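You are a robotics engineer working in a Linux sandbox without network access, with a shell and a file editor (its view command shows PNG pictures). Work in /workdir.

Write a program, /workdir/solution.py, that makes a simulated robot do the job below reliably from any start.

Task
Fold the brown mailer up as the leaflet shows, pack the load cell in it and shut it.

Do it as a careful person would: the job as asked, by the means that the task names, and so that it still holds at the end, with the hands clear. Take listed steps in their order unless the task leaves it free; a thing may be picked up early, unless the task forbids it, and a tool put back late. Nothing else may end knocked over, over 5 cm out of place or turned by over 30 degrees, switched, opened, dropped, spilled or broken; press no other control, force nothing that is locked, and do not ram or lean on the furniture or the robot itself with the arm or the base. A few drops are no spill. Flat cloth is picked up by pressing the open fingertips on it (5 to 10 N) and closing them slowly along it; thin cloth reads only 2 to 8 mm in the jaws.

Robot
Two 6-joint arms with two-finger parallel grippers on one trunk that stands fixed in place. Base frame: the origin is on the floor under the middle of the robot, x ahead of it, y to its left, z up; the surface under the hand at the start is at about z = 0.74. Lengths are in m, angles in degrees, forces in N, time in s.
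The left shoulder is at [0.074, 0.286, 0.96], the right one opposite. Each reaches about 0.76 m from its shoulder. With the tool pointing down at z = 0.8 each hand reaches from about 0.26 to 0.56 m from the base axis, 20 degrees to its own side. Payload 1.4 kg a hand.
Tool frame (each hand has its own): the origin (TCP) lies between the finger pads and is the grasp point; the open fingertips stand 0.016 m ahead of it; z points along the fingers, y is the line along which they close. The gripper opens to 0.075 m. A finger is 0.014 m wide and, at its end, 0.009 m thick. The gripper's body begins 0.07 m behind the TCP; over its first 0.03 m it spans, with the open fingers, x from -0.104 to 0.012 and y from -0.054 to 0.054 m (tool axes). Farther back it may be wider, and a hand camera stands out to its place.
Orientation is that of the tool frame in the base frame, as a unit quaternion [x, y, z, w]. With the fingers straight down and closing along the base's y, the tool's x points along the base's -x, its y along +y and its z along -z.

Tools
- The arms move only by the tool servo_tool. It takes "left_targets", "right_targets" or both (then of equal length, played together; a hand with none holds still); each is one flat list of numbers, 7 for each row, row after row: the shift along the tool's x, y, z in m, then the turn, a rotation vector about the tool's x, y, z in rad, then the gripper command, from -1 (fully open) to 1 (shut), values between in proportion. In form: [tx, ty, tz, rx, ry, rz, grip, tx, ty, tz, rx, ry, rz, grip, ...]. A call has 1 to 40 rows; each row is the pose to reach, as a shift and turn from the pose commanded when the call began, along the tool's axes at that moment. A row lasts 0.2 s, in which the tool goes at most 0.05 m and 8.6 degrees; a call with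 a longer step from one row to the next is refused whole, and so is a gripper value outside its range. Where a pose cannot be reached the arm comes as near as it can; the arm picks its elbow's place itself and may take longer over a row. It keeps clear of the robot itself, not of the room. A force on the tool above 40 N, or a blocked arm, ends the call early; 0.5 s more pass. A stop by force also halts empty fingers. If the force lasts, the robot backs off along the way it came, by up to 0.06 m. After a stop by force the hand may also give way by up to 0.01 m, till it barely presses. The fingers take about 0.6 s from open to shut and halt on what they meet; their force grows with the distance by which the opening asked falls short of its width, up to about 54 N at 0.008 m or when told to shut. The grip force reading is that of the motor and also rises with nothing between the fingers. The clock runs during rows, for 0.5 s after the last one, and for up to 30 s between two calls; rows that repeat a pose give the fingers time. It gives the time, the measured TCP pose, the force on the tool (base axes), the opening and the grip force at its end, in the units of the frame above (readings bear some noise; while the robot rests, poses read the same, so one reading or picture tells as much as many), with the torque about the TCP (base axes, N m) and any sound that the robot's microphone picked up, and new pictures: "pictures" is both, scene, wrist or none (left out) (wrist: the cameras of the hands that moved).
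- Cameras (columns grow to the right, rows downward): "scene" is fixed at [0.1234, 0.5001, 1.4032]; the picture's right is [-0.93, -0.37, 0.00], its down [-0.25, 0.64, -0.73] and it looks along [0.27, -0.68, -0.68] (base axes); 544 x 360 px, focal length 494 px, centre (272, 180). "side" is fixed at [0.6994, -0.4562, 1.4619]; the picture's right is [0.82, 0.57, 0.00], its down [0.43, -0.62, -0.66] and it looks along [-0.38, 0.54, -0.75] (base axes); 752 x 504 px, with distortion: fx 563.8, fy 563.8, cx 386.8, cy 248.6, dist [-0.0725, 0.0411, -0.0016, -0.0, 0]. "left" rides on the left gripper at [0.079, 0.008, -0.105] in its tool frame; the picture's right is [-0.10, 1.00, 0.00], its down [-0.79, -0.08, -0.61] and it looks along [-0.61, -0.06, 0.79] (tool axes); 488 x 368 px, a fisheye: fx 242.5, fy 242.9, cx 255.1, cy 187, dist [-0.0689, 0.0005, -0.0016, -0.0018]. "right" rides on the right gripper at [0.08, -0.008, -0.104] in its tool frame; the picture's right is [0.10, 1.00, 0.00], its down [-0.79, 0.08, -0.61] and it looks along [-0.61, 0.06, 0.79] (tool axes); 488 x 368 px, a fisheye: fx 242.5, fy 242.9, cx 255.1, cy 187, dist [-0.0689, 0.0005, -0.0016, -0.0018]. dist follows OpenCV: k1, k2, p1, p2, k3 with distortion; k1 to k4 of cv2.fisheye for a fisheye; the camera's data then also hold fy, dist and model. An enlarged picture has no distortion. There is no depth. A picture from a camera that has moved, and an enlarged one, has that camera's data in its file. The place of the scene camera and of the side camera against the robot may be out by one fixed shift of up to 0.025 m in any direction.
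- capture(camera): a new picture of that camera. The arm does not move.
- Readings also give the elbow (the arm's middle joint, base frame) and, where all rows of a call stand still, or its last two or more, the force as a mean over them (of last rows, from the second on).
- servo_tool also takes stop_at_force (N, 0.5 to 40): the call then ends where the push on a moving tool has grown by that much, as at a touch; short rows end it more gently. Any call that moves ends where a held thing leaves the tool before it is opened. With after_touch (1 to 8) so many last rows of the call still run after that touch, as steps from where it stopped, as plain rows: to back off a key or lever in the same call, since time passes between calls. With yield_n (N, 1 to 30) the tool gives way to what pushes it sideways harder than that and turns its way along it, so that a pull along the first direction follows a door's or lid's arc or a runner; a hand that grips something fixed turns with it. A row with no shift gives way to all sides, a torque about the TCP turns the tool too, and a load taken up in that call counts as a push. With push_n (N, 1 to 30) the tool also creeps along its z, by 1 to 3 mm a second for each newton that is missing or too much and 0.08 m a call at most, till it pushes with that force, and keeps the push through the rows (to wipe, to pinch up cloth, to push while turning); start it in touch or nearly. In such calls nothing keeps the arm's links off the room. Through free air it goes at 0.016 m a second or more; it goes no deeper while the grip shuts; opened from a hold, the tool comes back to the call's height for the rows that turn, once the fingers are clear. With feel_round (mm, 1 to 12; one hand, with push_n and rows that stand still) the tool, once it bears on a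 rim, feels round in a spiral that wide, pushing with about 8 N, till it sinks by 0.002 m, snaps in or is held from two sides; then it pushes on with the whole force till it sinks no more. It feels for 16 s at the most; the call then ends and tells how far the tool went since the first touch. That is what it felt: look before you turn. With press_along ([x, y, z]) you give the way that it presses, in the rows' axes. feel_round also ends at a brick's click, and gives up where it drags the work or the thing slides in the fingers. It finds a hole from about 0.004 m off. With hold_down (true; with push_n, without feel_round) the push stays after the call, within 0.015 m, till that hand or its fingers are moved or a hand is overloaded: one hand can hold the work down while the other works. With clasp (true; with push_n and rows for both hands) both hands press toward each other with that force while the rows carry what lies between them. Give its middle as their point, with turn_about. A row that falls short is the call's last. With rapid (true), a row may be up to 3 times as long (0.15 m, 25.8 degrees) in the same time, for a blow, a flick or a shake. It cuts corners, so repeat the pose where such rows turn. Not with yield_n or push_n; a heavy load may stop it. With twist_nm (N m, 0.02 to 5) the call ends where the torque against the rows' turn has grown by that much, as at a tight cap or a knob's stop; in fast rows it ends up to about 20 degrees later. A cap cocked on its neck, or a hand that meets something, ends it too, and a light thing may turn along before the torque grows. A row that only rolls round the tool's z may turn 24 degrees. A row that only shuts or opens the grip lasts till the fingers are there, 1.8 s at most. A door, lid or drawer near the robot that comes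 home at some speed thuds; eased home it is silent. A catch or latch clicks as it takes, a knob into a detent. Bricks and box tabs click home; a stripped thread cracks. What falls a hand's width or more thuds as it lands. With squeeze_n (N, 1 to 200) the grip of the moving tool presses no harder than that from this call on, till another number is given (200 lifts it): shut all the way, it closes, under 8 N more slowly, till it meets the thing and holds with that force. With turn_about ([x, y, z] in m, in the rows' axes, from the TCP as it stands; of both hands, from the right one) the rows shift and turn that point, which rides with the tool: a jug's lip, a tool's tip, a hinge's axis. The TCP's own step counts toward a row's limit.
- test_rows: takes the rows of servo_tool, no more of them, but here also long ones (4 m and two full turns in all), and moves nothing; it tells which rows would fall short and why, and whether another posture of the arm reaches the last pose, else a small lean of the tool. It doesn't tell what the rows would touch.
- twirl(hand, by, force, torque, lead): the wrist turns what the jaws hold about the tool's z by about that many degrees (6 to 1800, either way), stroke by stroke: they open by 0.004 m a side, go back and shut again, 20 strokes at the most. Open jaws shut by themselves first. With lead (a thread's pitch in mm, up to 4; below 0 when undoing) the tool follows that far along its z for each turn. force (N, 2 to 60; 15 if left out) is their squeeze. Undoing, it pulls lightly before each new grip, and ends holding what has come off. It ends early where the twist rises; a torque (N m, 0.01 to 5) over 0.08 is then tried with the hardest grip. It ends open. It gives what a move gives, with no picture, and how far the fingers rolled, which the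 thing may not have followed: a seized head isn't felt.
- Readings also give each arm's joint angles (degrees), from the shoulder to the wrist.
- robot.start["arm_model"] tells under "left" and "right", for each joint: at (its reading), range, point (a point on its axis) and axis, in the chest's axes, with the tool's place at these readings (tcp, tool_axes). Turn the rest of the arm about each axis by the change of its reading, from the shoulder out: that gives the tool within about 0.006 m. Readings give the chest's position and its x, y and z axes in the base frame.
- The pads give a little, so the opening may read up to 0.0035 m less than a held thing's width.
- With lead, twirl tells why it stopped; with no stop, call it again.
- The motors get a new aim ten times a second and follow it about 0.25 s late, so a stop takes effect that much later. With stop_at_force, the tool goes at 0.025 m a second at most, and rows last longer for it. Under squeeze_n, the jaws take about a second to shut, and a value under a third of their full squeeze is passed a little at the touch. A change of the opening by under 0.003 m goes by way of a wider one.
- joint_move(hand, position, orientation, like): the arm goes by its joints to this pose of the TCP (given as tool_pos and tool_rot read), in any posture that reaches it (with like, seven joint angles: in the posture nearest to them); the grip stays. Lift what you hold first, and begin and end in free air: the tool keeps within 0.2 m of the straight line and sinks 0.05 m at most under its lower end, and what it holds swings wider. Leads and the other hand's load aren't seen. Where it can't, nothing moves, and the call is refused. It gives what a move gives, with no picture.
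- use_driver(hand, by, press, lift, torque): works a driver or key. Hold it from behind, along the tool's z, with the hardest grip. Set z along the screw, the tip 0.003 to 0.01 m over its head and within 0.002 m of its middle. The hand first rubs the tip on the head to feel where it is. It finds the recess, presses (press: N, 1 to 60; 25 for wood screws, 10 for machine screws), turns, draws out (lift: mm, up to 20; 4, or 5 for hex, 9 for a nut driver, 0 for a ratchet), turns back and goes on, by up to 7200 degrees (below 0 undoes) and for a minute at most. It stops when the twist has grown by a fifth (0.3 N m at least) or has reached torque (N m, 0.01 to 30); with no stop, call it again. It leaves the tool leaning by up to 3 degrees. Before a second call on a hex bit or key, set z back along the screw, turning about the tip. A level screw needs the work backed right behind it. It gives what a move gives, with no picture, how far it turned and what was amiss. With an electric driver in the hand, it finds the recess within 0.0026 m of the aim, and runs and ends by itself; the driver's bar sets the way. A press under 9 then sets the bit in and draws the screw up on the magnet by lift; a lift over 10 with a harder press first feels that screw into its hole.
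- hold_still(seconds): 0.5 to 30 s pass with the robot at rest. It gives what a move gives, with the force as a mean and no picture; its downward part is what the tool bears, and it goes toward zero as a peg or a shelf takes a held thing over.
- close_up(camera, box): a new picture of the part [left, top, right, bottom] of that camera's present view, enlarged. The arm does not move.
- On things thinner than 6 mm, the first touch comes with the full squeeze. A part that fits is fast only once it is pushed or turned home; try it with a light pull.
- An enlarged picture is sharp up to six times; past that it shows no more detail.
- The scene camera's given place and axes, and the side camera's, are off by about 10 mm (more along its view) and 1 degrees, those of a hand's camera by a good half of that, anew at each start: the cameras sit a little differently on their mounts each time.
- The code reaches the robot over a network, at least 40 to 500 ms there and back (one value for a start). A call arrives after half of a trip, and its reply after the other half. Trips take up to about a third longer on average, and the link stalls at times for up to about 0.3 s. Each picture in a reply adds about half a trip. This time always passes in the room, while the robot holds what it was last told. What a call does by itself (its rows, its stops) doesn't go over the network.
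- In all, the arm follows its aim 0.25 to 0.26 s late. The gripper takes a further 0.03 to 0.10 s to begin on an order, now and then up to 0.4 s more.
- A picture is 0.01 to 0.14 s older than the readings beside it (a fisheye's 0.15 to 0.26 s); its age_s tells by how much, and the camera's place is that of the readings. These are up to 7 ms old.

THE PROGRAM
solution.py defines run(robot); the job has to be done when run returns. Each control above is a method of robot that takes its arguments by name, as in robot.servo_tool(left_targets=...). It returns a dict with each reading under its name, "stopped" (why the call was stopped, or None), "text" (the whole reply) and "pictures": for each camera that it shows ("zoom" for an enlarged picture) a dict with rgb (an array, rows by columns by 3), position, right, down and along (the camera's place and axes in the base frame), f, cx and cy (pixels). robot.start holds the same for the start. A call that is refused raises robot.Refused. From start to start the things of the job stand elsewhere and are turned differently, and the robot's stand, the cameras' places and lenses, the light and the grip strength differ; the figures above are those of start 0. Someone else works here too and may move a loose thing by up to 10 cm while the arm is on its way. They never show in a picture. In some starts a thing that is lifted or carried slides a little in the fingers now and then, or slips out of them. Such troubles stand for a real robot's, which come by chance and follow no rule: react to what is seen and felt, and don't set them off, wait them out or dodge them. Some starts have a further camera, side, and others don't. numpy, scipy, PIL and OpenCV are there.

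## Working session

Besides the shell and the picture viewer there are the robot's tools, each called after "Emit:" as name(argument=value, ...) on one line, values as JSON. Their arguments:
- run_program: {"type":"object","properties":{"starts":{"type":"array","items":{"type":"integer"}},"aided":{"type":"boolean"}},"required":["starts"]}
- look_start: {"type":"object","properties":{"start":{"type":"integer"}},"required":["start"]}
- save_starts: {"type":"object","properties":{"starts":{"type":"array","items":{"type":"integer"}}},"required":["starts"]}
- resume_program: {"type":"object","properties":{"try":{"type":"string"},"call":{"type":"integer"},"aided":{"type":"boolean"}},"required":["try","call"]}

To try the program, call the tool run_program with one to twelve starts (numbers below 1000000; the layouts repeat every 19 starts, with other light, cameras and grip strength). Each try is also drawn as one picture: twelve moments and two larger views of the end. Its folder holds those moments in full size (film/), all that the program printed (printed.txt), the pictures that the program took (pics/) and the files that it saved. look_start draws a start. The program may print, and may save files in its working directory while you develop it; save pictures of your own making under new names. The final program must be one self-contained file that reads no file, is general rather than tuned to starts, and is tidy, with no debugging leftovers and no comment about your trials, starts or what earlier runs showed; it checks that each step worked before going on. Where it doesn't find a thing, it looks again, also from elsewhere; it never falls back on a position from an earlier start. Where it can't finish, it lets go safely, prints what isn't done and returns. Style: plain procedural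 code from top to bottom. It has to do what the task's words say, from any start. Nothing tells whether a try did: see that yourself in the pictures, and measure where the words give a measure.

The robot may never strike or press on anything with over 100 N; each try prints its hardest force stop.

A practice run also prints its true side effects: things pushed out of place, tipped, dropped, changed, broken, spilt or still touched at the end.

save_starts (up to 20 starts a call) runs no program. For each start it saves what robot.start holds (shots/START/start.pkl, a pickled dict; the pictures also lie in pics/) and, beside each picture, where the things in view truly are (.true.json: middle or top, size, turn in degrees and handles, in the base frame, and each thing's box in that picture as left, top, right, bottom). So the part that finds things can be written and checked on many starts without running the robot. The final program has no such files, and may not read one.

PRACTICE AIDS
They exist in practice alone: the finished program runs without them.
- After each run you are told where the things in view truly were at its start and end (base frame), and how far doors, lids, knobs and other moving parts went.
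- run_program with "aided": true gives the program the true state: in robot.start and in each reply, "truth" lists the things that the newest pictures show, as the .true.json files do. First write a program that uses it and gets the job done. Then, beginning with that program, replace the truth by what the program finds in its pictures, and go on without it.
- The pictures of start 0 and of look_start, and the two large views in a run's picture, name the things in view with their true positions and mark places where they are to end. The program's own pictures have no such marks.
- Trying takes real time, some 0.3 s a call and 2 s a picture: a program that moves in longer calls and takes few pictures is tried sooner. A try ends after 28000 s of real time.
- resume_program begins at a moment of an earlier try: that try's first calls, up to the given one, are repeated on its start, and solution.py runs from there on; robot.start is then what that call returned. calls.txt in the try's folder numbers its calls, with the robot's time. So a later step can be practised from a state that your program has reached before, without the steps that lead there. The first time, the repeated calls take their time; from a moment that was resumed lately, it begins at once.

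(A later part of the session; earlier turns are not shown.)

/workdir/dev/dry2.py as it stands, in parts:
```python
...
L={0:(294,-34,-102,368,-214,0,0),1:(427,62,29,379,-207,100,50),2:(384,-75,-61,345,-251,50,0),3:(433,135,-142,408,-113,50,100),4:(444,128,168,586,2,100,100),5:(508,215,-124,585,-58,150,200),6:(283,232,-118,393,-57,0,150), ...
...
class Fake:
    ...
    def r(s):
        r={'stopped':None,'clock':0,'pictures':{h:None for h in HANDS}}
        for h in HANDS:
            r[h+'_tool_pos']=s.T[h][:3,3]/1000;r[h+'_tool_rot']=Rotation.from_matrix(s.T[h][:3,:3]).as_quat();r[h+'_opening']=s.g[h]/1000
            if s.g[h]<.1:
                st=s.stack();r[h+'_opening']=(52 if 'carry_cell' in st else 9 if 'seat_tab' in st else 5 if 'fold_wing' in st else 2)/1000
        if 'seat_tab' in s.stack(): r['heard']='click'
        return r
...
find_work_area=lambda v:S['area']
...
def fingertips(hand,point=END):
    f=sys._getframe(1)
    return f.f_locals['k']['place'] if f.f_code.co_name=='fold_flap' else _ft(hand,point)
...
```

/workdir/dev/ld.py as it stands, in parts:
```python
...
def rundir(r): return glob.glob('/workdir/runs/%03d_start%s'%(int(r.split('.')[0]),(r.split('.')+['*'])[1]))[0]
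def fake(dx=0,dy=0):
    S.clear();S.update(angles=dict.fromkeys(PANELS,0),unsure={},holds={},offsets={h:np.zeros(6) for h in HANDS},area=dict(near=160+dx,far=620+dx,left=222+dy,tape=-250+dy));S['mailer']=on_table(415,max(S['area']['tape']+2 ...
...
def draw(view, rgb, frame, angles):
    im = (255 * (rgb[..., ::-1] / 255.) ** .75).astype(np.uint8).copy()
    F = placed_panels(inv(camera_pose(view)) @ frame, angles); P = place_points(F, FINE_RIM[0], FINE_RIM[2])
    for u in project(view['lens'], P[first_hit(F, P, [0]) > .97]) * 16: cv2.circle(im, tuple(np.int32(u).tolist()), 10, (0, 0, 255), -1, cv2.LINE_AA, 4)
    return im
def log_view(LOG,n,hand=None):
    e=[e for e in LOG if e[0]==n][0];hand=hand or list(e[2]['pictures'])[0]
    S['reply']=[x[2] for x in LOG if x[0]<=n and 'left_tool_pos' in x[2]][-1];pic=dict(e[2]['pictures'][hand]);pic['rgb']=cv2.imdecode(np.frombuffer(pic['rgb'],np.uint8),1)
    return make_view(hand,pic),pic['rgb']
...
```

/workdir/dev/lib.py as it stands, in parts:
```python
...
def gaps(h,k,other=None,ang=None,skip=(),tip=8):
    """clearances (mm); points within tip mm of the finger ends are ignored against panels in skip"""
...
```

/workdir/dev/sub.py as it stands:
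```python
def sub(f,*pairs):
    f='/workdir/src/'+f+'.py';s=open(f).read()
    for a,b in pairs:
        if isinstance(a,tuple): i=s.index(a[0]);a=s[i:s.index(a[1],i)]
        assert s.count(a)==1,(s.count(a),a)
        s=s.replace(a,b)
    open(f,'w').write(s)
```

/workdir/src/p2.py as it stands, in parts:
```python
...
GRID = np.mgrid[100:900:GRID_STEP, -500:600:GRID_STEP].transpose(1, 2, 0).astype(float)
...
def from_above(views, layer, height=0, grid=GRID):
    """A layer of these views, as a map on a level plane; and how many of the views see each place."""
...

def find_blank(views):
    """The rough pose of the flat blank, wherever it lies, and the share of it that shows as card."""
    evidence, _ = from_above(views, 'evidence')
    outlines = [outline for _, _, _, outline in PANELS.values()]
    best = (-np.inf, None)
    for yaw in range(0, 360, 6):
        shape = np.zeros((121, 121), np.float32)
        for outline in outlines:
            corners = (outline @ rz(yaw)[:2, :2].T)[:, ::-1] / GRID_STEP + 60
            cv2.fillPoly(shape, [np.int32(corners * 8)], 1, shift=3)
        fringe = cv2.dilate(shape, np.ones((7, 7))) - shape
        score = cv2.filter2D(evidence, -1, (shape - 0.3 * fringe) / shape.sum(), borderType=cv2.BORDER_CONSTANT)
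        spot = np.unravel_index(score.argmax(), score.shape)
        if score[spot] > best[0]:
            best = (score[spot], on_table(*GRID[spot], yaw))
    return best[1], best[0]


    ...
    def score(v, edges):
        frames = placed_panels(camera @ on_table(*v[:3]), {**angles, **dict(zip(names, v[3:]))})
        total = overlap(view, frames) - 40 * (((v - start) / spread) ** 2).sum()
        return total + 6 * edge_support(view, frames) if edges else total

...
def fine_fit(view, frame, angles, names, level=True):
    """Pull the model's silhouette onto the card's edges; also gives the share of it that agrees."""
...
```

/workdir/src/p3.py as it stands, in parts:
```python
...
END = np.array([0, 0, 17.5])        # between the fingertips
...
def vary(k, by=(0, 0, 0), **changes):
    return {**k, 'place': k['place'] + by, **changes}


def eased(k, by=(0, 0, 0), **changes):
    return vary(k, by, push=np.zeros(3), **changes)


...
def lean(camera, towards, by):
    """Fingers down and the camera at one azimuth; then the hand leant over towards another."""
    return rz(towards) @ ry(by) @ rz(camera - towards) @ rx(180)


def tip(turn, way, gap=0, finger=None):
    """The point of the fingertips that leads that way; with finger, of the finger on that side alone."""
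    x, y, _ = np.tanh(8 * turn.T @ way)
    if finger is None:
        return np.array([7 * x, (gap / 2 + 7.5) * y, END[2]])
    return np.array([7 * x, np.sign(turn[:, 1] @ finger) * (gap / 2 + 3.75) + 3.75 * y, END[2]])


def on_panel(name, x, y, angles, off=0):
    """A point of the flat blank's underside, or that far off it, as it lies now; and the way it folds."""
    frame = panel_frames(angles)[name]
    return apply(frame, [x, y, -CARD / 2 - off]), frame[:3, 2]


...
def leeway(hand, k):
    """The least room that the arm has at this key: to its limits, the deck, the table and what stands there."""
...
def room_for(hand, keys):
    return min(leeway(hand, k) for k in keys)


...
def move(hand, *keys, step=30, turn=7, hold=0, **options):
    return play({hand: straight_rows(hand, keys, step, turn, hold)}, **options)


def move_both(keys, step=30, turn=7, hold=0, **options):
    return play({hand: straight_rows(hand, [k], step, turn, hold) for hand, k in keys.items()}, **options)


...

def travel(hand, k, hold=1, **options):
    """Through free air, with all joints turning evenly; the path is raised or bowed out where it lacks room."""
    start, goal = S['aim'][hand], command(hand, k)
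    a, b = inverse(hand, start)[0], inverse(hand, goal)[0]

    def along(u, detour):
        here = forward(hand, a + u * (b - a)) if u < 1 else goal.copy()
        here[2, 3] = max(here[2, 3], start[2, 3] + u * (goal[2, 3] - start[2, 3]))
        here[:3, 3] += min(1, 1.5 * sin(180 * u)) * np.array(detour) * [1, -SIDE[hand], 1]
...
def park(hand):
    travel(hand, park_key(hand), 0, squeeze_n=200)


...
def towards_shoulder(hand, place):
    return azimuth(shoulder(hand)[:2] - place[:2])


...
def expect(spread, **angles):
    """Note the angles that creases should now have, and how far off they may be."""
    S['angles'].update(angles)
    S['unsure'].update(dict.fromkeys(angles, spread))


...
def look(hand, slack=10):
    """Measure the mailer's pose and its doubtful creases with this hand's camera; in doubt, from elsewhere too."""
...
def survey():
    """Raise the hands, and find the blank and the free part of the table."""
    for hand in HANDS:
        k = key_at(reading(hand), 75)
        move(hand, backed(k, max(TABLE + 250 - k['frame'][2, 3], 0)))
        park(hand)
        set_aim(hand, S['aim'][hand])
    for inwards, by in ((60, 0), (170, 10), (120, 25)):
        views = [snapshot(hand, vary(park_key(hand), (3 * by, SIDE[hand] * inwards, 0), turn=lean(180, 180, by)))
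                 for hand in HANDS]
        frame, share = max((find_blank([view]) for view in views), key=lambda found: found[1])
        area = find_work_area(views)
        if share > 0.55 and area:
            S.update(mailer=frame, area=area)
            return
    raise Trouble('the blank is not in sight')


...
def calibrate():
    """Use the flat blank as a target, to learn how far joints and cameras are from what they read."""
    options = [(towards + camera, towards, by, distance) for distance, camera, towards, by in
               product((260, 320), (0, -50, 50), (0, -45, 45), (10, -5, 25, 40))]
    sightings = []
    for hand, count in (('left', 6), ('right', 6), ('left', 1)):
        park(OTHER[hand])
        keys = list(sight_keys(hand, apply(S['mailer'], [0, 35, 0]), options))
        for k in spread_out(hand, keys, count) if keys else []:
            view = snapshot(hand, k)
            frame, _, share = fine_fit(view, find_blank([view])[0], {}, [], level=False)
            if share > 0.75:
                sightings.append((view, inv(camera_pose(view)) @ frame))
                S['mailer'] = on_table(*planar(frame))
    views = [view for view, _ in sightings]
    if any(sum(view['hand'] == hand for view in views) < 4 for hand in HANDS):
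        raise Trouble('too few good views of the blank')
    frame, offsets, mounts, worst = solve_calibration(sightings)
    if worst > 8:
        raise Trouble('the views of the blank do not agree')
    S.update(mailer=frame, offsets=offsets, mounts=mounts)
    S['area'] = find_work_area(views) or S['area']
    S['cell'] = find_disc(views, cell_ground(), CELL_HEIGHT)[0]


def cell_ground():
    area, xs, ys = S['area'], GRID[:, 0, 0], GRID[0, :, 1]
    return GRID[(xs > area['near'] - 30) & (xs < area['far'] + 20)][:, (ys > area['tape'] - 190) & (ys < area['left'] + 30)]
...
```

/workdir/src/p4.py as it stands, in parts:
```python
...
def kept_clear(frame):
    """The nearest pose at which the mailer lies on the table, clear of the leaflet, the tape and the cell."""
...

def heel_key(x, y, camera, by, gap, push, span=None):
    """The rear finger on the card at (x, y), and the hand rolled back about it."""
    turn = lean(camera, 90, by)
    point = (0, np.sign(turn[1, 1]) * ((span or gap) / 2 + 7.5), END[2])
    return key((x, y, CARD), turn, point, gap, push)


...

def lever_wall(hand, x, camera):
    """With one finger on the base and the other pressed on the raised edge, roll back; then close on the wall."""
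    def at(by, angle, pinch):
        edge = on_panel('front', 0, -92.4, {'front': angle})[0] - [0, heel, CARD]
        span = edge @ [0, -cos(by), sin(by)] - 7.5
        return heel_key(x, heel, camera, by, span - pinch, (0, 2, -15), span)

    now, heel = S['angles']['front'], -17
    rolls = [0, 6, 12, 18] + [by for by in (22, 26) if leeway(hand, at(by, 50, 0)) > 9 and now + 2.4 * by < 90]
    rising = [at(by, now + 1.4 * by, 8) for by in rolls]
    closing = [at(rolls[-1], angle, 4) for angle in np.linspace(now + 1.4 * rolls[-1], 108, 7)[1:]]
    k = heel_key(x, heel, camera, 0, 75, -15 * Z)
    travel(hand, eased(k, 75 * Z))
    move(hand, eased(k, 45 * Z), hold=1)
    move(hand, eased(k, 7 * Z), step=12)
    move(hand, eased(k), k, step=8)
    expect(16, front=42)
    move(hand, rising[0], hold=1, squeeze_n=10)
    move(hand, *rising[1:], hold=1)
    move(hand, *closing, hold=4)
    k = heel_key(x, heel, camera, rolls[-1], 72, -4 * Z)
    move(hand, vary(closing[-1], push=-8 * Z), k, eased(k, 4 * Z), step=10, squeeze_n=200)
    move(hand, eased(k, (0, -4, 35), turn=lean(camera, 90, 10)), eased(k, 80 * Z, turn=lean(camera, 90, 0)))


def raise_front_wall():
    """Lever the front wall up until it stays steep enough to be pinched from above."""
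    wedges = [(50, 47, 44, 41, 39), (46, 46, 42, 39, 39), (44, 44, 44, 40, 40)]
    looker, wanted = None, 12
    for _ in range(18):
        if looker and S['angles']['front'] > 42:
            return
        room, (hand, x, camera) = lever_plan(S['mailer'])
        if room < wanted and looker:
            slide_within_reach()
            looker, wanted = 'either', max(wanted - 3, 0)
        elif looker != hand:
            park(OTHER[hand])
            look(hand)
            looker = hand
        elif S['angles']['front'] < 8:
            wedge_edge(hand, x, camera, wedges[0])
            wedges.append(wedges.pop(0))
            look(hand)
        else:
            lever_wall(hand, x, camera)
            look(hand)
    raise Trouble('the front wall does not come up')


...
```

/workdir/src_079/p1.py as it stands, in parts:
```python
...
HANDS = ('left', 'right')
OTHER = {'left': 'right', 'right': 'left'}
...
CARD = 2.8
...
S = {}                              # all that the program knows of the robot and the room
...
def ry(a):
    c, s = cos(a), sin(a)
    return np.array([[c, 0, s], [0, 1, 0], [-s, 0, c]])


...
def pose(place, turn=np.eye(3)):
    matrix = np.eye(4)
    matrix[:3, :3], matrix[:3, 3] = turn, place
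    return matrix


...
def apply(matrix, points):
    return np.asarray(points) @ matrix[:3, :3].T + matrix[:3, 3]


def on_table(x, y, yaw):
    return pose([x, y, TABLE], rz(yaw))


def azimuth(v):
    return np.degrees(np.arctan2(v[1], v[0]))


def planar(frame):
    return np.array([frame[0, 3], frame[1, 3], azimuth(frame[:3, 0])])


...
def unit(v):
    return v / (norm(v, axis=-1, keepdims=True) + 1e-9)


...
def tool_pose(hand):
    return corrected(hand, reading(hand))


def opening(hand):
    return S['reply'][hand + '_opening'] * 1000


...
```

```bash
cd /workdir; for s in 0 1 3 5 7 10 12 14; do echo "## $s"; awk '/^== 3/{f=1} /^== 4/{f=0} f' runs/079_start$s/out.txt | grep -E "look|>>|!" | grep -v "left the tool" | cut -c1-110 | head -8; done; head -20 runs/081_start4/out.txt | cut -c1-200
```

```text
## 0
  58 look r [ 290  -34 -103] [-4.   0.4 -0.5]  q 1.00
  66 look l [ 369  -40 -103] [-3.4 -4.1 -1. ]  q 1.00
  69 look r [ 368  -36 -103] [-3.6 -0.4 -0.6]  q 1.00
  78 look r [ 369  -38 -103] [-1.3 -1.3 -0.3] front=10/11 q 1.00
  ! 83 ['lever_wall'] stopped stopped in row 12 (right hand): the force on the tool passed its limit at 40 N (
>> 85 Trying to raise the front wall: stopped in row 12 (right hand): the force on the tool passed its limit a
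  93 look r [ 375  -35 -105] [-2.7  0.  -0.1] front=19/28 q 0.97
  ! 98 ['lever_wall'] stopped stopped in row 12 (right hand): the force on the tool passed its limit at 40 N (
## 1
  58 look l [429  65  30] [1.6 2.8 0.8]  q 1.00
  ! 66 ['wedge_edge'] stopped stopped in row 1 (left hand): the arm was blocked (hand on something outside); t
>> 68 Trying to raise the front wall: stopped in row 1 (left hand): the arm was blocked (hand on something out
  80 look l [432  62  30] [2.1 2.9 0.8] front=0/14 q 0.75 0.72 0.73
  ! 85 ['wedge_edge'] stopped stopped in row 9 (left hand): the arm was blocked; the commanded pose is now the
>> 87 Trying to raise the front wall: stopped in row 9 (left hand): the arm was blocked; the commanded pose is
  99 look l [441  55  30] [2.6 3.5 1.1] front=0/26 q 0.74 0.71 0.73
  ! 104 ['wedge_edge'] stopped stopped in row 9 (left hand): the arm was blocked; the commanded pose is now th
## 3
  58 look l [ 444  117 -144] [ 11.4 -18.2  -1.9]  q 1.00
  67 look l [ 441  119 -144] [ 10.8 -19.   -2.1] front=11/13 q 1.00
  76 look l [ 441  118 -144] [ 10.6 -18.9  -2.2] front=23/23 q 1.00
  85 look l [ 441  117 -144] [ 10.4 -18.6  -2.2] front=29/30 q 0.99
  94 look l [ 441  118 -144] [ 10.2 -19.   -2.2] front=42/43 q 1.00
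## 5
  58 look l [ 505  209 -124] [-2.5 -5.9 -0.3]  q 1.00
  67 look l [ 498  215 -124] [-1.5 -4.1  0. ] front=11/12 q 1.00
  76 look l [ 499  215 -124] [-2.  -3.5 -0. ] front=23/24 q 1.00
  85 look l [ 499  216 -124] [-2.2 -3.3 -1. ] front=33/33 q 1.00
  94 look l [ 499  216 -124] [-2.3 -3.4 -1. ] front=42/42 q 1.00
## 7
  58 look l [338  93 -95] [6.9 5.4 1. ]  q 0.96
  66 look l [355  85 -95] [7.7 5.9 1.3]  q 0.99
  69 look l [354  85 -95] [7.4 6.1 1.3]  q 0.99
  ! 74 ['wedge_edge'] stopped stopped in row 3 (left hand): the force on the tool passed its limit at 40 N (th
>> 76 Trying to raise the front wall: stopped in row 3 (left hand): the force on the tool passed its limit at 
  84 look l [354  86 -95] [7.1 6.1 1.4]  q 0.99
  93 look l [353  87 -94] [8.1 7.2 0.9] front=16/17 q 0.98
  102 look l [372  83 -94] [8.2 7.4 1.6] front=36/36 q 0.99
## 10
  58 look l [405  31 -74] [  5.3 -11.6  -1.5]  q 0.96
  67 look l [404  32 -74] [ 6.5 -9.7 -1. ] front=10/12 q 0.96
  76 look l [403  32 -74] [ 6.2 -9.9 -1.1] front=33/32 q 0.98
  85 look l [403  32 -74] [  5.9 -10.1  -1.1] front=51/51 q 0.96
## 12
## 14
  58 look l [240 208 -66] [-5.4  1.4  1.2]  q 0.97
  66 look l [308 302 -70] [-7.6  3.   0.4]  q 0.98
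  74 look l [299 302 -70] [-7.7  3.5  0.4]  q 0.99
  82 look l [298 302 -70] [-7.7  3.2  0.4]  q 0.99
  90 look l [298 303 -69] [-7.6  4.   0.5]  q 0.99
  98 look l [298 303 -70] [-7.7  3.6  0.4]  q 0.99
  106 look l [298 303 -70] [-7.6  3.6  0.3]  q 0.99
  114 look l [298 303 -70] [-7.6  3.7  0.4]  q 1.00
== 0 find the blank call 0 t 0.0 
== 1 calibrate the arms call 10 t 10.1 
>> 39 Trying to calibrate the arms: too few good views of the blank.
>> 73 Trying to calibrate the arms: too few good views of the blank.
>> 107 Trying to calibrate the arms: too few good views of the blank.
>> 141 Trying to calibrate the arms: too few good views of the blank.
>> 175 Trying to calibrate the arms: too few good views of the blank.
FAILED 1
```

```bash
cd /workdir; cat dev/ld.py; python3 - <<'E'
exec(open('/workdir/dev/ld.py').read())
import pickle
d=rundir('81.4');st=pickle.load(open(d+'/marks.pkl','rb'))[1][0];print(planar(st['mailer']),st['area'])
LOG=pickle.load(open(d+'/log.pkl','rb'))
print([(e[0],list(e[2]['pictures'])) for e in LOG[:45] if e[2]['pictures']])
print([t for t in LOG[0][2]['truth'] if t['name']=='brown mailer'])
E
```

```text
import sys,glob,pickle,copy
for f in 'p1 p2 p3 p4'.split(): exec(compile(open(f'/workdir/src/{f}.py').read(),f,'exec'))
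np.set_printoptions(suppress=True,linewidth=200,precision=0)
def rundir(r): return glob.glob('/workdir/runs/%03d_start%s'%(int(r.split('.')[0]),(r.split('.')+['*'])[1]))[0]
def fake(dx=0,dy=0):
    S.clear();S.update(angles=dict.fromkeys(PANELS,0),unsure={},holds={},offsets={h:np.zeros(6) for h in HANDS},area=dict(near=160+dx,far=620+dx,left=222+dy,tape=-250+dy));S['mailer']=on_table(415,max(S['area']['tape']+260,40),-89)
def card_points(angles,skip=()):
    P=[];F=panel_frames(angles)
    for i,(n,(_,_,_,o)) in enumerate(PANELS.items()):
        if n in skip: continue
        g=np.mgrid[-200:200:6,-100:230:6].reshape(2,-1).T
        ins=STENCILS[i][(g[:,1]+150)*2,(g[:,0]+200)*2]>0
        pts=np.r_[np.c_[g[ins],np.zeros(ins.sum())],FINE_RIM[0][FINE_RIM[2]==i]]
        P.append(apply(F[n],pts))
    return np.vstack(P)
def clear(k,P,first=2):
    T=inv(S['mailer'])@key_pose(k);m,h=hand_boxes(k['gap'])
    return box_distance(apply(inv(T),P),m[first:],h[first:])-1.4
def load_view(run,n):
    d=rundir(run);LOG=pickle.load(open(d+'/log.pkl','rb'));LK=pickle.load(open(d+'/looks.pkl','rb'))
    l=[x for x in LK if x[0]<=n][-1];S.clear();S.update({'maybe':(),**copy.deepcopy(l[3])})
    r=[e for e in LOG if e[0]==n][0][2];S['reply']=[e[2] for e in LOG if e[0]<=n and 'left_tool_pos' in e[2]][-1];pic=dict(r['pictures'][l[1]]);pic['rgb']=cv2.imdecode(np.frombuffer(pic['rgb'],np.uint8),1)
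    return make_view(l[1],pic),pic['rgb'],l
def draw(view, rgb, frame, angles):
    im = (255 * (rgb[..., ::-1] / 255.) ** .75).astype(np.uint8).copy()
    F = placed_panels(inv(camera_pose(view)) @ frame, angles); P = place_points(F, FINE_RIM[0], FINE_RIM[2])
    for u in project(view['lens'], P[first_hit(F, P, [0]) > .97]) * 16: cv2.circle(im, tuple(np.int32(u).tolist()), 10, (0, 0, 255), -1, cv2.LINE_AA, 4)
    return im
def log_view(LOG,n,hand=None):
    e=[e for e in LOG if e[0]==n][0];hand=hand or list(e[2]['pictures'])[0]
    S['reply']=[x[2] for x in LOG if x[0]<=n and 'left_tool_pos' in x[2]][-1];pic=dict(e[2]['pictures'][hand]);pic['rgb']=cv2.imdecode(np.frombuffer(pic['rgb'],np.uint8),1)
    return make_view(hand,pic),pic['rgb']
def bgr(rgb): return (255*(rgb[...,::-1]/255.)**.75).astype(np.uint8)
def g3(a): return np.dstack([np.uint8(np.clip(a,0,1)*255)]*3)
[456. 104. 168.] {'tape': np.float64(-168.0), 'near': np.float64(252.0), 'left': np.float64(272.0), 'far': np.float64(748.0)}
[(-1, ['scene', 'right', 'left', 'side']), (8, ['left']), (10, ['right']), (13, ['left']), (15, ['left']), (17, ['left']), (19, ['left']), (21, ['left']), (23, ['left']), (26, ['right']), (28, ['right']), (30, ['right']), (32, ['right']), (34, ['right']), (36, ['right']), (39, ['left'])]
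[{'name': 'brown mailer', 'centre': [0.444, 0.128, 0.741], 'size': [0.146, 0.088, 0.003], 'yaw': 168.0, 'tilt': 0, 'foot_top_z': [0.74, 0.743]}]
```

```bash
cd /workdir; python3 - <<'E'
exec(open('/workdir/dev/ld.py').read())
import pickle
d=rundir('81.4');st=pickle.load(open(d+'/marks.pkl','rb'))[1][0];S.update(st)
LOG=pickle.load(open(d+'/log.pkl','rb'));ims=[]
for n in (13,15,17,19,21,23,26,28,30,32,34,36):
    v,rgb=log_view(LOG,n);f0,s0=find_blank([v]);f,_,sh=fine_fit(v,f0,{},[],level=False)
    print(n,planar(f0),round(float(s0),2),planar(f),round(float(sh),2))
    ims.append(cv2.resize(draw(v,rgb,f,{}),None,fx=.7,fy=.7))
cv2.imwrite('/tmp/s.jpg',np.vstack([np.hstack(ims[i:i+4]) for i in (0,4,8)]))
E
```

```text
13 [432. 124. 168.] 0.94 [434. 124. 168.] 0.99
15 [440. 112. 168.] 0.98 [438. 121. 167.] 0.99
17 [440. 108. 168.] 0.99 [435. 114. 167.] 1.0
19 [440. 104. 168.] 0.87 [438. 110. 168.] 1.0
21 [452. 112. 168.] 0.84 [451. 114. 169.] 1.0
23 [460. 112. 168.] 0.89 [448. 110. 167.] 0.99
26 [444. 104. 162.] 0.71 [437. 118. 166.] 0.99
28 [ 308.  504. -168.] 0.73 [ 316.  482. -171.] 0.2
30 [ 292.  512. -168.] 0.64 [ 286.  509. -167.] 0.17
32 [192. 420. -90.] 0.95 [192. 426. -93.] 0.28
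34 [244. 448. -48.] 0.87 [240. 412. -43.] 0.48
36 [444. 104. 168.] 0.8 [455. 103. 166.] 1.0
```

View /tmp/s.jpg

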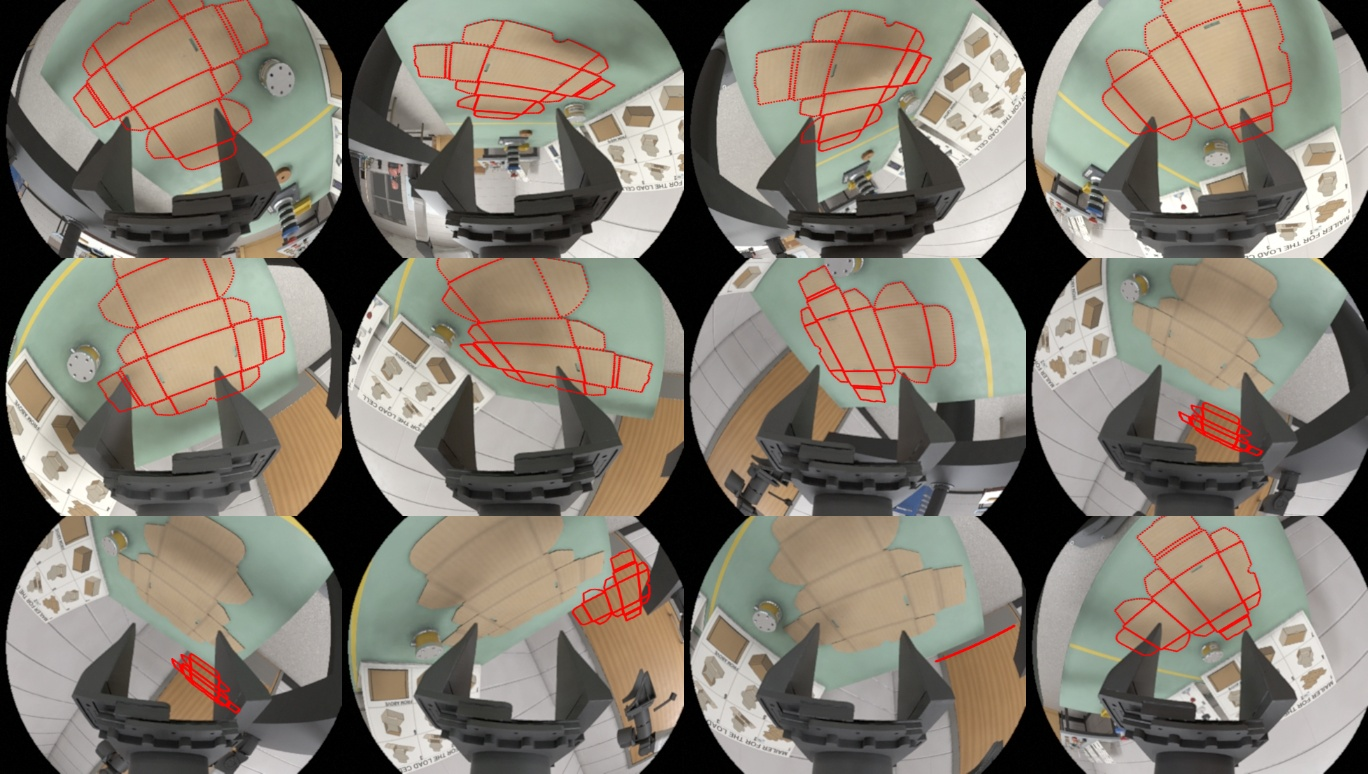

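```bash
cd /workdir; cat dev/sub.py; cp -r src src_083; cat > /tmp/e.py <<'E'
exec(open('dev/sub.py').read())
sub('p2',
('''def find_blank(views):
    """The rough pose of the flat blank, wherever it lies, and the share of it that shows as card."""
    evidence, _ = from_above(views, 'evidence')
''','''def find_blank(view):
    """The rough pose of the flat blank, wherever it lies on the mat, and the share of it that shows as card."""
    evidence, _ = from_above([view], 'evidence')
    area = S['area']
    on_mat = ((GRID > [area['near'], area['tape']]) & (GRID < [area['far'], area['left']])).all(2)
'''),
('''        spot = np.unravel_index(score.argmax(), score.shape)
        if score[spot] > best[0]:''','''        spot = np.unravel_index((score * on_mat).argmax(), score.shape)
        if score[spot] > best[0]:'''))
sub('p3',
('''        frame, share = max((find_blank([view]) for view in views), key=lambda found: found[1])
        area = find_work_area(views)
        if share > 0.55 and area:
            S.update(mailer=frame, area=area)
            return
''','''        S['area'] = find_work_area(views)
        frame, share = max(map(find_blank, views), key=lambda found: found[1]) if S['area'] else (None, 0)
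        if share > 0.55:
            S['mailer'] = frame
            return
'''),
("find_blank([view])[0]","find_blank(view)[0]"),
('''def travel(hand, k,''','''def press_through(hand, keys, ways, forces, steady=None):
    """Push from key to key along these ways, harder where the hand lags; a steadying hand pushes against it."""
    forces = list(forces)
    for k, way in zip(keys, ways):
        while True:
            both = {hand: vary(k, push=k['push'] + forces[0] * way)}
            if steady:
                both[OTHER[hand]] = vary(steady, push=steady['push'] - 0.8 * forces[0] * way * [1, 1, 0])
            move_both(both, step=12, hold=1)
            lag = (k['place'] - apply(inv(k['frame']) @ tool_pose(hand), k['point'])) @ way
            if lag < 3 or len(forces) == 1:
                break
            forces.pop(0)
    return lag


def travel(hand, k,'''))
sub('p4',
(('def heel_key(','def raise_front_wall('),'''def heel_key(stance, y, by, gap, push, span=None):
    """The rear finger on the card at y, and the hand rolled back about it."""
    x, camera, aside = stance
    turn = lean(camera, 90, by) @ ry(aside)
    point = (-7 * np.sign(aside), np.sign(turn[1, 1]) * ((span or gap) / 2 + 7.5), END[2])
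    return key((x, y, CARD), turn, point, gap, push)


def lever_plan(frame):
    """The room to lever the front wall up, with the best hand and its stance: place, camera's side and lean."""
    def room(hand, stance):
        keys = [heel_key(stance, y, by, 62, -20 * Z) for y, by in ((-30, -3), (-44, 28), (-17, 28))]
        keys = [vary(k, frame=frame) for k in keys + [eased(keys[0], 70 * Z)]]
        return min(room_for(hand, keys), 30) - (abs(stance[0]) + abs(stance[2])) / 15

    stances = product((15, -15, 45, -45), (0, 180), (0, 15, -15, 28, -28))
    return max((room(*plan), plan) for plan in product(HANDS, stances))


def slide_within_reach():
    """Drag the flat blank with the closed fingertips to a place where its front wall can be worked."""
    start = S['mailer']
    frames = [kept_clear(pose([x, y, 0]) @ start) for x in range(-120, 121, 40) for y in range(-120, 121, 60)]
    goal = max(frames, key=lambda frame: lever_plan(frame)[0] - norm(frame[:3, 3] - start[:3, 3]) / 25)
    way = (inv(start) @ goal)[:3, 3]

    def stroke(hand, camera, by):
        home = towards_shoulder(hand, start[:3, 3]) - planar(start)[2]
        turn = lean(home + camera, home, by)
        k = key((0, 35, CARD), turn, tip(turn, -Z), push=-5 * Z)
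        return eased(k, 70 * Z), k, vary(k, way)

    plan = max(product(HANDS, (0, 60, -60, 100, -100), (10, -10, 25)),
               key=lambda plan: min(room_for(plan[0], stroke(*plan)), 25))
    hand, (above, first, last) = plan[0], stroke(*plan)
    park(OTHER[hand])
    travel(hand, above)
    move(hand, eased(first, 8 * Z))
    move(hand, eased(first), first, step=8, hold=1)
    press_through(hand, [last], [unit(way)], (1.5, 2.5, 3.5, 4.5, 5.5))
    here = vary(last, place=fingertips(hand, last['point']) * [1, 1, 0] + CARD * Z)
    move(hand, here, eased(here), eased(here, 70 * Z), step=20)
    S['mailer'] = start @ pose(here['place'] - first['place'])
    look(hand, 25)


def wedge_edge(hand, stance, gaps):
    """Squeeze the flat front wall's edge against a finger on its crease, and roll back to lift it."""
    k = vary(heel_key(stance, -48, -3.2, 62, 0 * Z, 23), -0.9 * Z)
    travel(hand, vary(k, 60 * Z))
    move(hand, vary(k, 8 * Z), hold=1)
    move(hand, k, vary(k, push=-22 * Z), step=8, hold=1)
    move(hand, vary(k, push=-22 * Z, gap=gaps[0]), hold=1, squeeze_n=20)
    edge = fingertips(hand, k['point'] * [1, -opening(hand) / 38, 1])[1]
    keys = [heel_key(stance, edge + max(gap, 42) + 7.5, by, gap, (0, 1, by / 9 - 22), max(gap, 42))
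            for by, gap in zip((0, 4, 9, 15, 22, 28, 34), gaps[1:] + gaps[-1:] * 3)]
    expect(12, front=15)
    keys = keys[:5] + [k for k in keys[5:] if leeway(hand, k) > 9]
    move(hand, *keys, hold=1)
    k = vary(keys[-1], push=-4 * Z, gap=opening(hand) + 12)
    move(hand, k, eased(k, (0, -4, 10)))
    move(hand, *[eased(heel_key(stance, k['place'][1] + y, by, k['gap'], 0 * Z, 42), z * Z)
                 for y, z, by in ((-4, 40, 20), (10, 70, 8))], squeeze_n=200)


def lever_wall(hand, stance):
    """With one finger on the base and the other pressed on the raised edge, roll back as far as the arm can."""
    def edge(angle):
        return on_panel('front', 0, -92.4, {'front': angle})[0] - CARD * Z

    _, y, height = edge(S['angles']['front'])
    heel, keys = y + 73, []
    for angle in np.arange(S['angles']['front'], 113, 6):
        _, y, z = edge(angle) - heel * Y
        span = np.sqrt(y * y + z * z - height ** 2) - 7.5
        by = azimuth([-y, z]) - azimuth([span + 7.5, height])
        k = heel_key(stance, heel, by, span - 8, (0, 2, -15), span)
        if by > 42 or by > 15 and leeway(hand, k) < 6:
            break
        keys.append(k)
        bent, rolled = angle, by
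    k = heel_key(stance, heel, 0, 75, -15 * Z)
    travel(hand, eased(k, 75 * Z))
    move(hand, eased(k, 45 * Z), hold=1)
    move(hand, eased(k, 7 * Z), step=12)
    move(hand, eased(k), k, step=8)
    expect(16, front=0.5 * bent)
    move(hand, vary(keys[0], gap=keys[-1]['gap']), hold=1, squeeze_n=10)
    move(hand, *[vary(k, gap=keys[-1]['gap']) for k in keys[1:]], hold=2)
    move(hand, heel_key(stance, heel, rolled, min(opening(hand) + 8, 75), -12 * Z), hold=1)
    k = heel_key(stance, heel, rolled, 75, -4 * Z)
    move(hand, k, eased(k, 4 * Z), step=10)
    move(hand, *[eased(heel_key(stance, heel, by, 75, 0 * Z), shift)
                 for by, shift in ((rolled / 2, (0, -4, 35)), (0, 80 * Z))], squeeze_n=200)


'''),
('''        room, (hand, x, camera) = lever_plan(S['mailer'])
        if room < wanted and looker:
            slide_within_reach()
            looker, wanted = 'either', max(wanted - 3, 0)''','''        room, (hand, stance) = lever_plan(S['mailer'])
        if room < wanted and looker:
            slide_within_reach()
            looker, wanted = 'either', wanted - 6'''),
("wedge_edge(hand, x, camera, wedges[0])","wedge_edge(hand, stance, wedges[0])"),
("            lever_wall(hand, x, camera)","            lever_wall(hand, stance)"),
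)
E
python3 /tmp/e.py; cat dev/dry2.py | head -60
```

```text
def sub(f,*pairs):
    f='/workdir/src/'+f+'.py';s=open(f).read()
    for a,b in pairs:
        if isinstance(a,tuple): i=s.index(a[0]);a=s[i:s.index(a[1],i)]
        assert s.count(a)==1,(s.count(a),a)
        s=s.replace(a,b)
    open(f,'w').write(s)
import sys,time,traceback
for f in 'p1 p2 p3 p4'.split(): exec(compile(open(f'/workdir/src/{f}.py').read(),f,'exec'))
np.set_printoptions(suppress=True,linewidth=200,precision=0)
L={0:(294,-34,-102,368,-214,0,0),1:(427,62,29,379,-207,100,50),2:(384,-75,-61,345,-251,50,0),3:(433,135,-142,408,-113,50,100),4:(444,128,168,586,2,100,100),5:(508,215,-124,585,-58,150,200),6:(283,232,-118,393,-57,0,150),7:(331,88,-96,330,-127,0,150),8:(351,118,-61,596,8,100,100),9:(247,26,-53,415,-170,0,0),10:(400,43,-73,547,-141,50,100),11:(316,95,161,406,-132,0,50),12:(390,60,-1,379,-176,100,50),13:(402,144,158,577,-107,100,150),14:(245,207,-67,437,-1,0,200),15:(331,99,-65,564,11,50,150),16:(356,103,-56,463,-94,50,100),17:(491,187,132,590,-86,100,200),18:(419,126,-120,665,-32,150,150)}
FAR={0:616,1:616,3:620,5:764,7:596,10:656,12:644,14:532}
def arm_balls(h,T):
    q=inverse(h,T)[0];R=rz(SIDE[h]*q[0]);p=shoulder(h)+R@[20,0,0];P=[]
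    for a,link in zip(q[1:4],LINKS): R=R@ry(a);p=p+R@link;P.append(p)
    return np.array([*np.linspace(P[0],P[1],7),P[2]+R@[-65,0,0],P[2]+R@[-50,0,-45]])
def dense(T,gap):
    c=hand_corners(T,gap);return ((c[:,:,None]+c[:,None])/2)[:,np.triu_indices(8)[0],np.triu_indices(8)[1]].reshape(-1,3)
class Fake:
    class Refused(Exception): pass
    def __init__(s,lay):
        s.T={h:pose([280,-SIDE[h]*200,970],lean(180,0,0)) for h in HANDS};s.g={h:75 for h in HANDS};s.lay=lay;s.worst={};s.n=0;s.rows=0
    def r(s):
        r={'stopped':None,'clock':0,'pictures':{h:None for h in HANDS}}
        for h in HANDS:
            r[h+'_tool_pos']=s.T[h][:3,3]/1000;r[h+'_tool_rot']=Rotation.from_matrix(s.T[h][:3,:3]).as_quat();r[h+'_opening']=s.g[h]/1000
            if s.g[h]<.1:
                st=s.stack();r[h+'_opening']=(52 if 'carry_cell' in st else 9 if 'seat_tab' in st else 5 if 'fold_wing' in st else 2)/1000
        if 'seat_tab' in s.stack(): r['heard']='click'
        return r
    def stack(s): return [f.name for f in traceback.extract_stack() if f.filename in('p3','p4') and f.name not in('play','move','move_both','attempt','<lambda>')]
    def rec(s,n,v,h):
        if v<s.worst.get(n,(1e9,))[0]: s.worst[n]=(v,h[0]+':'+'/'.join(s.stack()[-3:])+':'+str([f.lineno for f in traceback.extract_stack() if f.filename=='p4'][-1:]))
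    def servo_tool(s,**k):
        rows={h:np.reshape(k[h+'_targets'],(-1,7)) for h in HANDS if h+'_targets' in k};A=dict(s.T);dx,dy=s.lay[5:];s.n+=1
        for i in range(len(list(rows.values())[0])):
            s.rows+=1
            for h,R in rows.items():
                T=A[h]@pose(R[i,:3]*1000,spin(np.degrees(R[i,3:6])));D=inv(s.T[h])@T
                assert norm(D[:3,3])<49.9 and norm(spin_of(D[:3,:3]))<8.55,(D,s.stack())
                same=np.allclose(T,s.T[h]);s.T[h]=T;s.g[h]=37.5*(1-R[i,6])
                if same: continue
                P=dense(T,s.g[h]);B=arm_balls(h,T);o=OTHER[h];OB=arm_balls(o,s.T[o])
                s.rec('reach',inverse(h,T)[1],h)
                s.rec('deck',min(box_distance(P,*DECK),box_distance(B,*DECK)-42),h)
                neck=np.array([[385+dx,-477+dy,822],[415+dx,-337+dy,748]]),np.array([[30,30,83],[24,24,8]])
                s.rec('neck',min(box_distance(P,*neck),box_distance(B,*neck)-42),h)
                s.rec('leaflet',(S['area']['far']+.3*(P[:,2]-740)-P[:,0]).min(),h)
                s.rec('hands',min(box_distance(apply(inv(s.T[o]),P),*hand_boxes(s.g[o])),box_distance(apply(inv(T),dense(s.T[o],s.g[o])),*hand_boxes(s.g[h])),box_distance(apply(inv(s.T[o]),B),*hand_boxes(75))-42,box_distance(apply(inv(T),OB),*hand_boxes(75))-42,norm(B[:,None]-OB,axis=2).min()-84),h)
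                st=s.stack()
                if 'carry_cell' not in st and 'cell' in S: s.rec('cell',box_distance(P,np.array([[*S['cell'],758]]),np.array([[26,26,18]])) if 'shut_lid' not in st and 'square_front' not in st else 99,h)
                if (st[-1]=='travel' or st[-1]=='carry_cell' and T[2,3]>790) and S['mailer'] is not None:
                    C=place_points(placed_panels(S['mailer'],S['angles']),COARSE_RIM[0],COARSE_RIM[2]);s.rec('card',box_distance(apply(inv(T),C),*hand_boxes(s.g[h])),h)
        return s.r()
    def capture(s,**k): return s.r()
    def hold_still(s,**k): return s.r()
    def joint_move(s,hand,position,orientation): s.T[hand]=pose(np.array(position)*1000,Rotation.from_quat(orientation).as_matrix());return s.r()
make_view=lambda h,p:{'hand':h}
def rough_fit(v,f,a,*_):
    a=dict(a)
    if 30<a['front']<40: a['front']=36
    if a['back']==85: a['back']=92
    return a['outerL']+a['outerR'],f,a
fine_fit=lambda v,f,a,*_,**k:(f,a,1)
find_disc=lambda *a:(S['cell'],1)
find_blank=lambda v:(S['mailer'],1)
camera_pose=lambda v:np.eye(4)
```

```bash
cd /workdir; sed -i 's/^FAR=.*/FAR={0:616,1:616,2:648,3:620,4:748,5:764,6:572,7:596,8:660,9:556,10:656,11:564,12:644,13:692,14:532,15:644,16:564,17:668,18:756}/' dev/dry2.py; sed -n 60,100p dev/dry2.py; cat > dev/plans.py <<'E'
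exec(open('/workdir/dev/ld.py').read())
import time
exec([l for l in open('/workdir/dev/dry2.py') if l.startswith('L=')][0])
AR={0:(-244,148,220,616),1:(-188,248,280,616),2:(-256,204,216,648),3:(-160,208,308,620),4:(-168,252,272,748),5:(-48,296,420,764),6:(-100,160,368,572),7:(-80,156,380,596),8:(-140,240,324,660),9:(-244,164,224,556),10:(-152,208,312,656),11:(-200,164,268,564),12:(-184,244,280,644),13:(-84,244,380,692),14:(-36,148,428,532),15:(-80,188,384,644),16:(-140,196,324,564),17:(-36,244,428,668),18:(-104,300,364,756)}
if __name__=='__main__':
  for i in map(int,sys.argv[1:]):
    fake();S['area']=dict(zip(('tape','near','left','far'),AR[i]));start=S['mailer']=on_table(*L[i][:3]);S['cell']=np.array([min(AR[i][3]-55,600),AR[i][0]])
    t=time.time();r=lever_plan(start);o=''
    if r[0]<12:
        frames=[kept_clear(pose([x,y,0])@start) for x in range(-120,121,40) for y in range(-120,121,60)]
        goal=max(frames,key=lambda frame:lever_plan(frame)[0]-norm(frame[:3,3]-start[:3,3])/25);g=lever_plan(goal);o=(planar(goal),round(g[0]),g[1])
    print(i,L[i][:3],round(r[0]),r[1],*o,'%.1fs'%(time.time()-t),flush=True)
E
(python3 dev/plans.py 0 1 2 3 4 5 6 7 8 > /tmp/a.txt &  python3 dev/plans.py 9 10 11 12 13 14 15 16 17 18 > /tmp/b.txt; wait); cat /tmp/a.txt /tmp/b.txt
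```

```text
camera_pose=lambda v:np.eye(4)
solve_calibration=lambda s:(S['mailer'],S['offsets'],S['mounts'],0)
find_work_area=lambda v:S['area']
NOTES=[]
_ft=fingertips
def fingertips(hand,point=END):
    f=sys._getframe(1)
    return f.f_locals['k']['place'] if f.f_code.co_name=='fold_flap' else _ft(hand,point)
def spy(name,f):
    g=globals()[name]
    def w(*a,**k):
        out=g(*a,**k);NOTES.append(f(a,out));return out
    globals()[name]=w
spy('slide_within_reach',lambda a,o:f"slide{planar(S['mailer'])}");spy('wedge_edge',lambda a,o:f'wedge{a[0][0]}');spy('lever_wall',lambda a,o:'lev');spy('carry_cell',lambda a,o:'cell')
spy('grip_wall',lambda a,o:f'grip{a[0][0]}{a[1][2]}/{a[2]:.0f}' if abs(a[1][2])!=48 else '')
_cmd=command;NUD={}
def command(hand,k):
    T=_cmd(hand,k);a=norm(spin_of(T[:3,:3].T@forward(hand,joints_for(hand,k)[0])[:3,:3])) if joints_for(hand,k)[1]<=2 else 0
    if a>3:
        f=[f for f in traceback.extract_stack() if f.filename=='p4'][-1];n=f'{hand[0]}:{f.name}:{f.lineno}';NUD[n]=max(NUD.get(n,0),round(a))
    return T
def dry(i,lay):
    NUD.clear()
    R=Fake(lay);x,y,yaw,cx,cy,dx,dy=lay;S.clear();NOTES.clear();t0=time.time()
    S.update(robot=R,reply=R.r(),mailer=on_table(x,y,yaw),angles=dict.fromkeys(PANELS,0),unsure={},maybe=(),clicked=False,holds={},adrift=set(),aim=dict(R.T),gap=dict(R.g),offsets={h:np.zeros(6) for h in HANDS},cell=np.array([cx,cy]),area=dict(near=160+dx,far=FAR.get(i,max(560+dx,x+230*max(-sin(yaw),0)+40)),left=222+dy,tape=-250+dy))
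    S['mounts']={h:pose([79,0,-105]) for h in HANDS}
    for name,step in STEPS:
        try: step()
        except Trouble as e: NOTES.append(f'\n   FAIL {name}: {e} '+'/'.join(f'{f.name}:{f.lineno}' for f in traceback.extract_tb(e.__traceback__)[1:]));break
    print(i,planar(S['mailer']),R.n,'calls',R.rows,'rows','%.0fs'%(time.time()-t0),*[n for n in NOTES if n])
    print('    ',*[f'{n}={v:.0f}({w})' for n,(v,w) in R.worst.items() if v<(2 if n=='reach' else 12)],*[f'{n}~{a}' for n,a in NUD.items()],flush=True)
if __name__=='__main__':
    for i in [int(a) for a in sys.argv[1:]] or L: dry(i,L[i])
0 (294, -34, -102) -24 ('right', (15, 0, 0)) [ 374.  -34. -102.] 29 ('right', (-15, 0, 0)) 32.3s
1 (427, 62, 29) 29 ('left', (-15, 0, 0)) 0.5s
2 (384, -75, -61) 28 ('right', (15, 180, 15)) 0.6s
3 (433, 135, -142) 29 ('left', (15, 0, 0)) 0.8s
4 (444, 128, 168) 29 ('left', (15, 0, 0)) 0.5s
5 (508, 215, -124) 28 ('left', (15, 180, 15)) 0.8s
6 (283, 232, -118) -11 ('left', (-45, 0, 28)) [ 344.  298. -118.] 25 ('left', (-45, 0, 15)) 33.9s
7 (331, 88, -96) -2 ('left', (-45, 0, 28)) [359.  90. -96.] 19 ('right', (-15, 0, -15)) 35.1s
8 (351, 118, -61) 24 ('left', (15, 180, 15)) 0.9s
9 (247, 26, -53) -20 ('left', (15, 180, 28)) [340. 146. -53.] 26 ('left', (45, 180, 15)) 39.5s
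10 (400, 43, -73) 29 ('left', (-15, 180, 0)) 1.0s
11 (316, 95, 161) 28 ('left', (-15, 0, 15)) 1.0s
12 (390, 60, -1) 29 ('left', (15, 180, 0)) 0.9s
13 (402, 144, 158) 29 ('left', (15, 0, 0)) 0.7s
14 (245, 207, -67) -25 ('left', (-15, 180, 0)) [299. 207. -67.] -4 ('left', (45, 180, 28)) 36.2s
15 (331, 99, -65) 17 ('left', (45, 180, 15)) 1.1s
16 (356, 103, -56) 28 ('left', (15, 180, 15)) 1.0s
17 (491, 187, 132) 28 ('left', (15, 0, -15)) 0.7s
18 (419, 126, -120) 29 ('left', (15, 0, 0)) 1.0s
```

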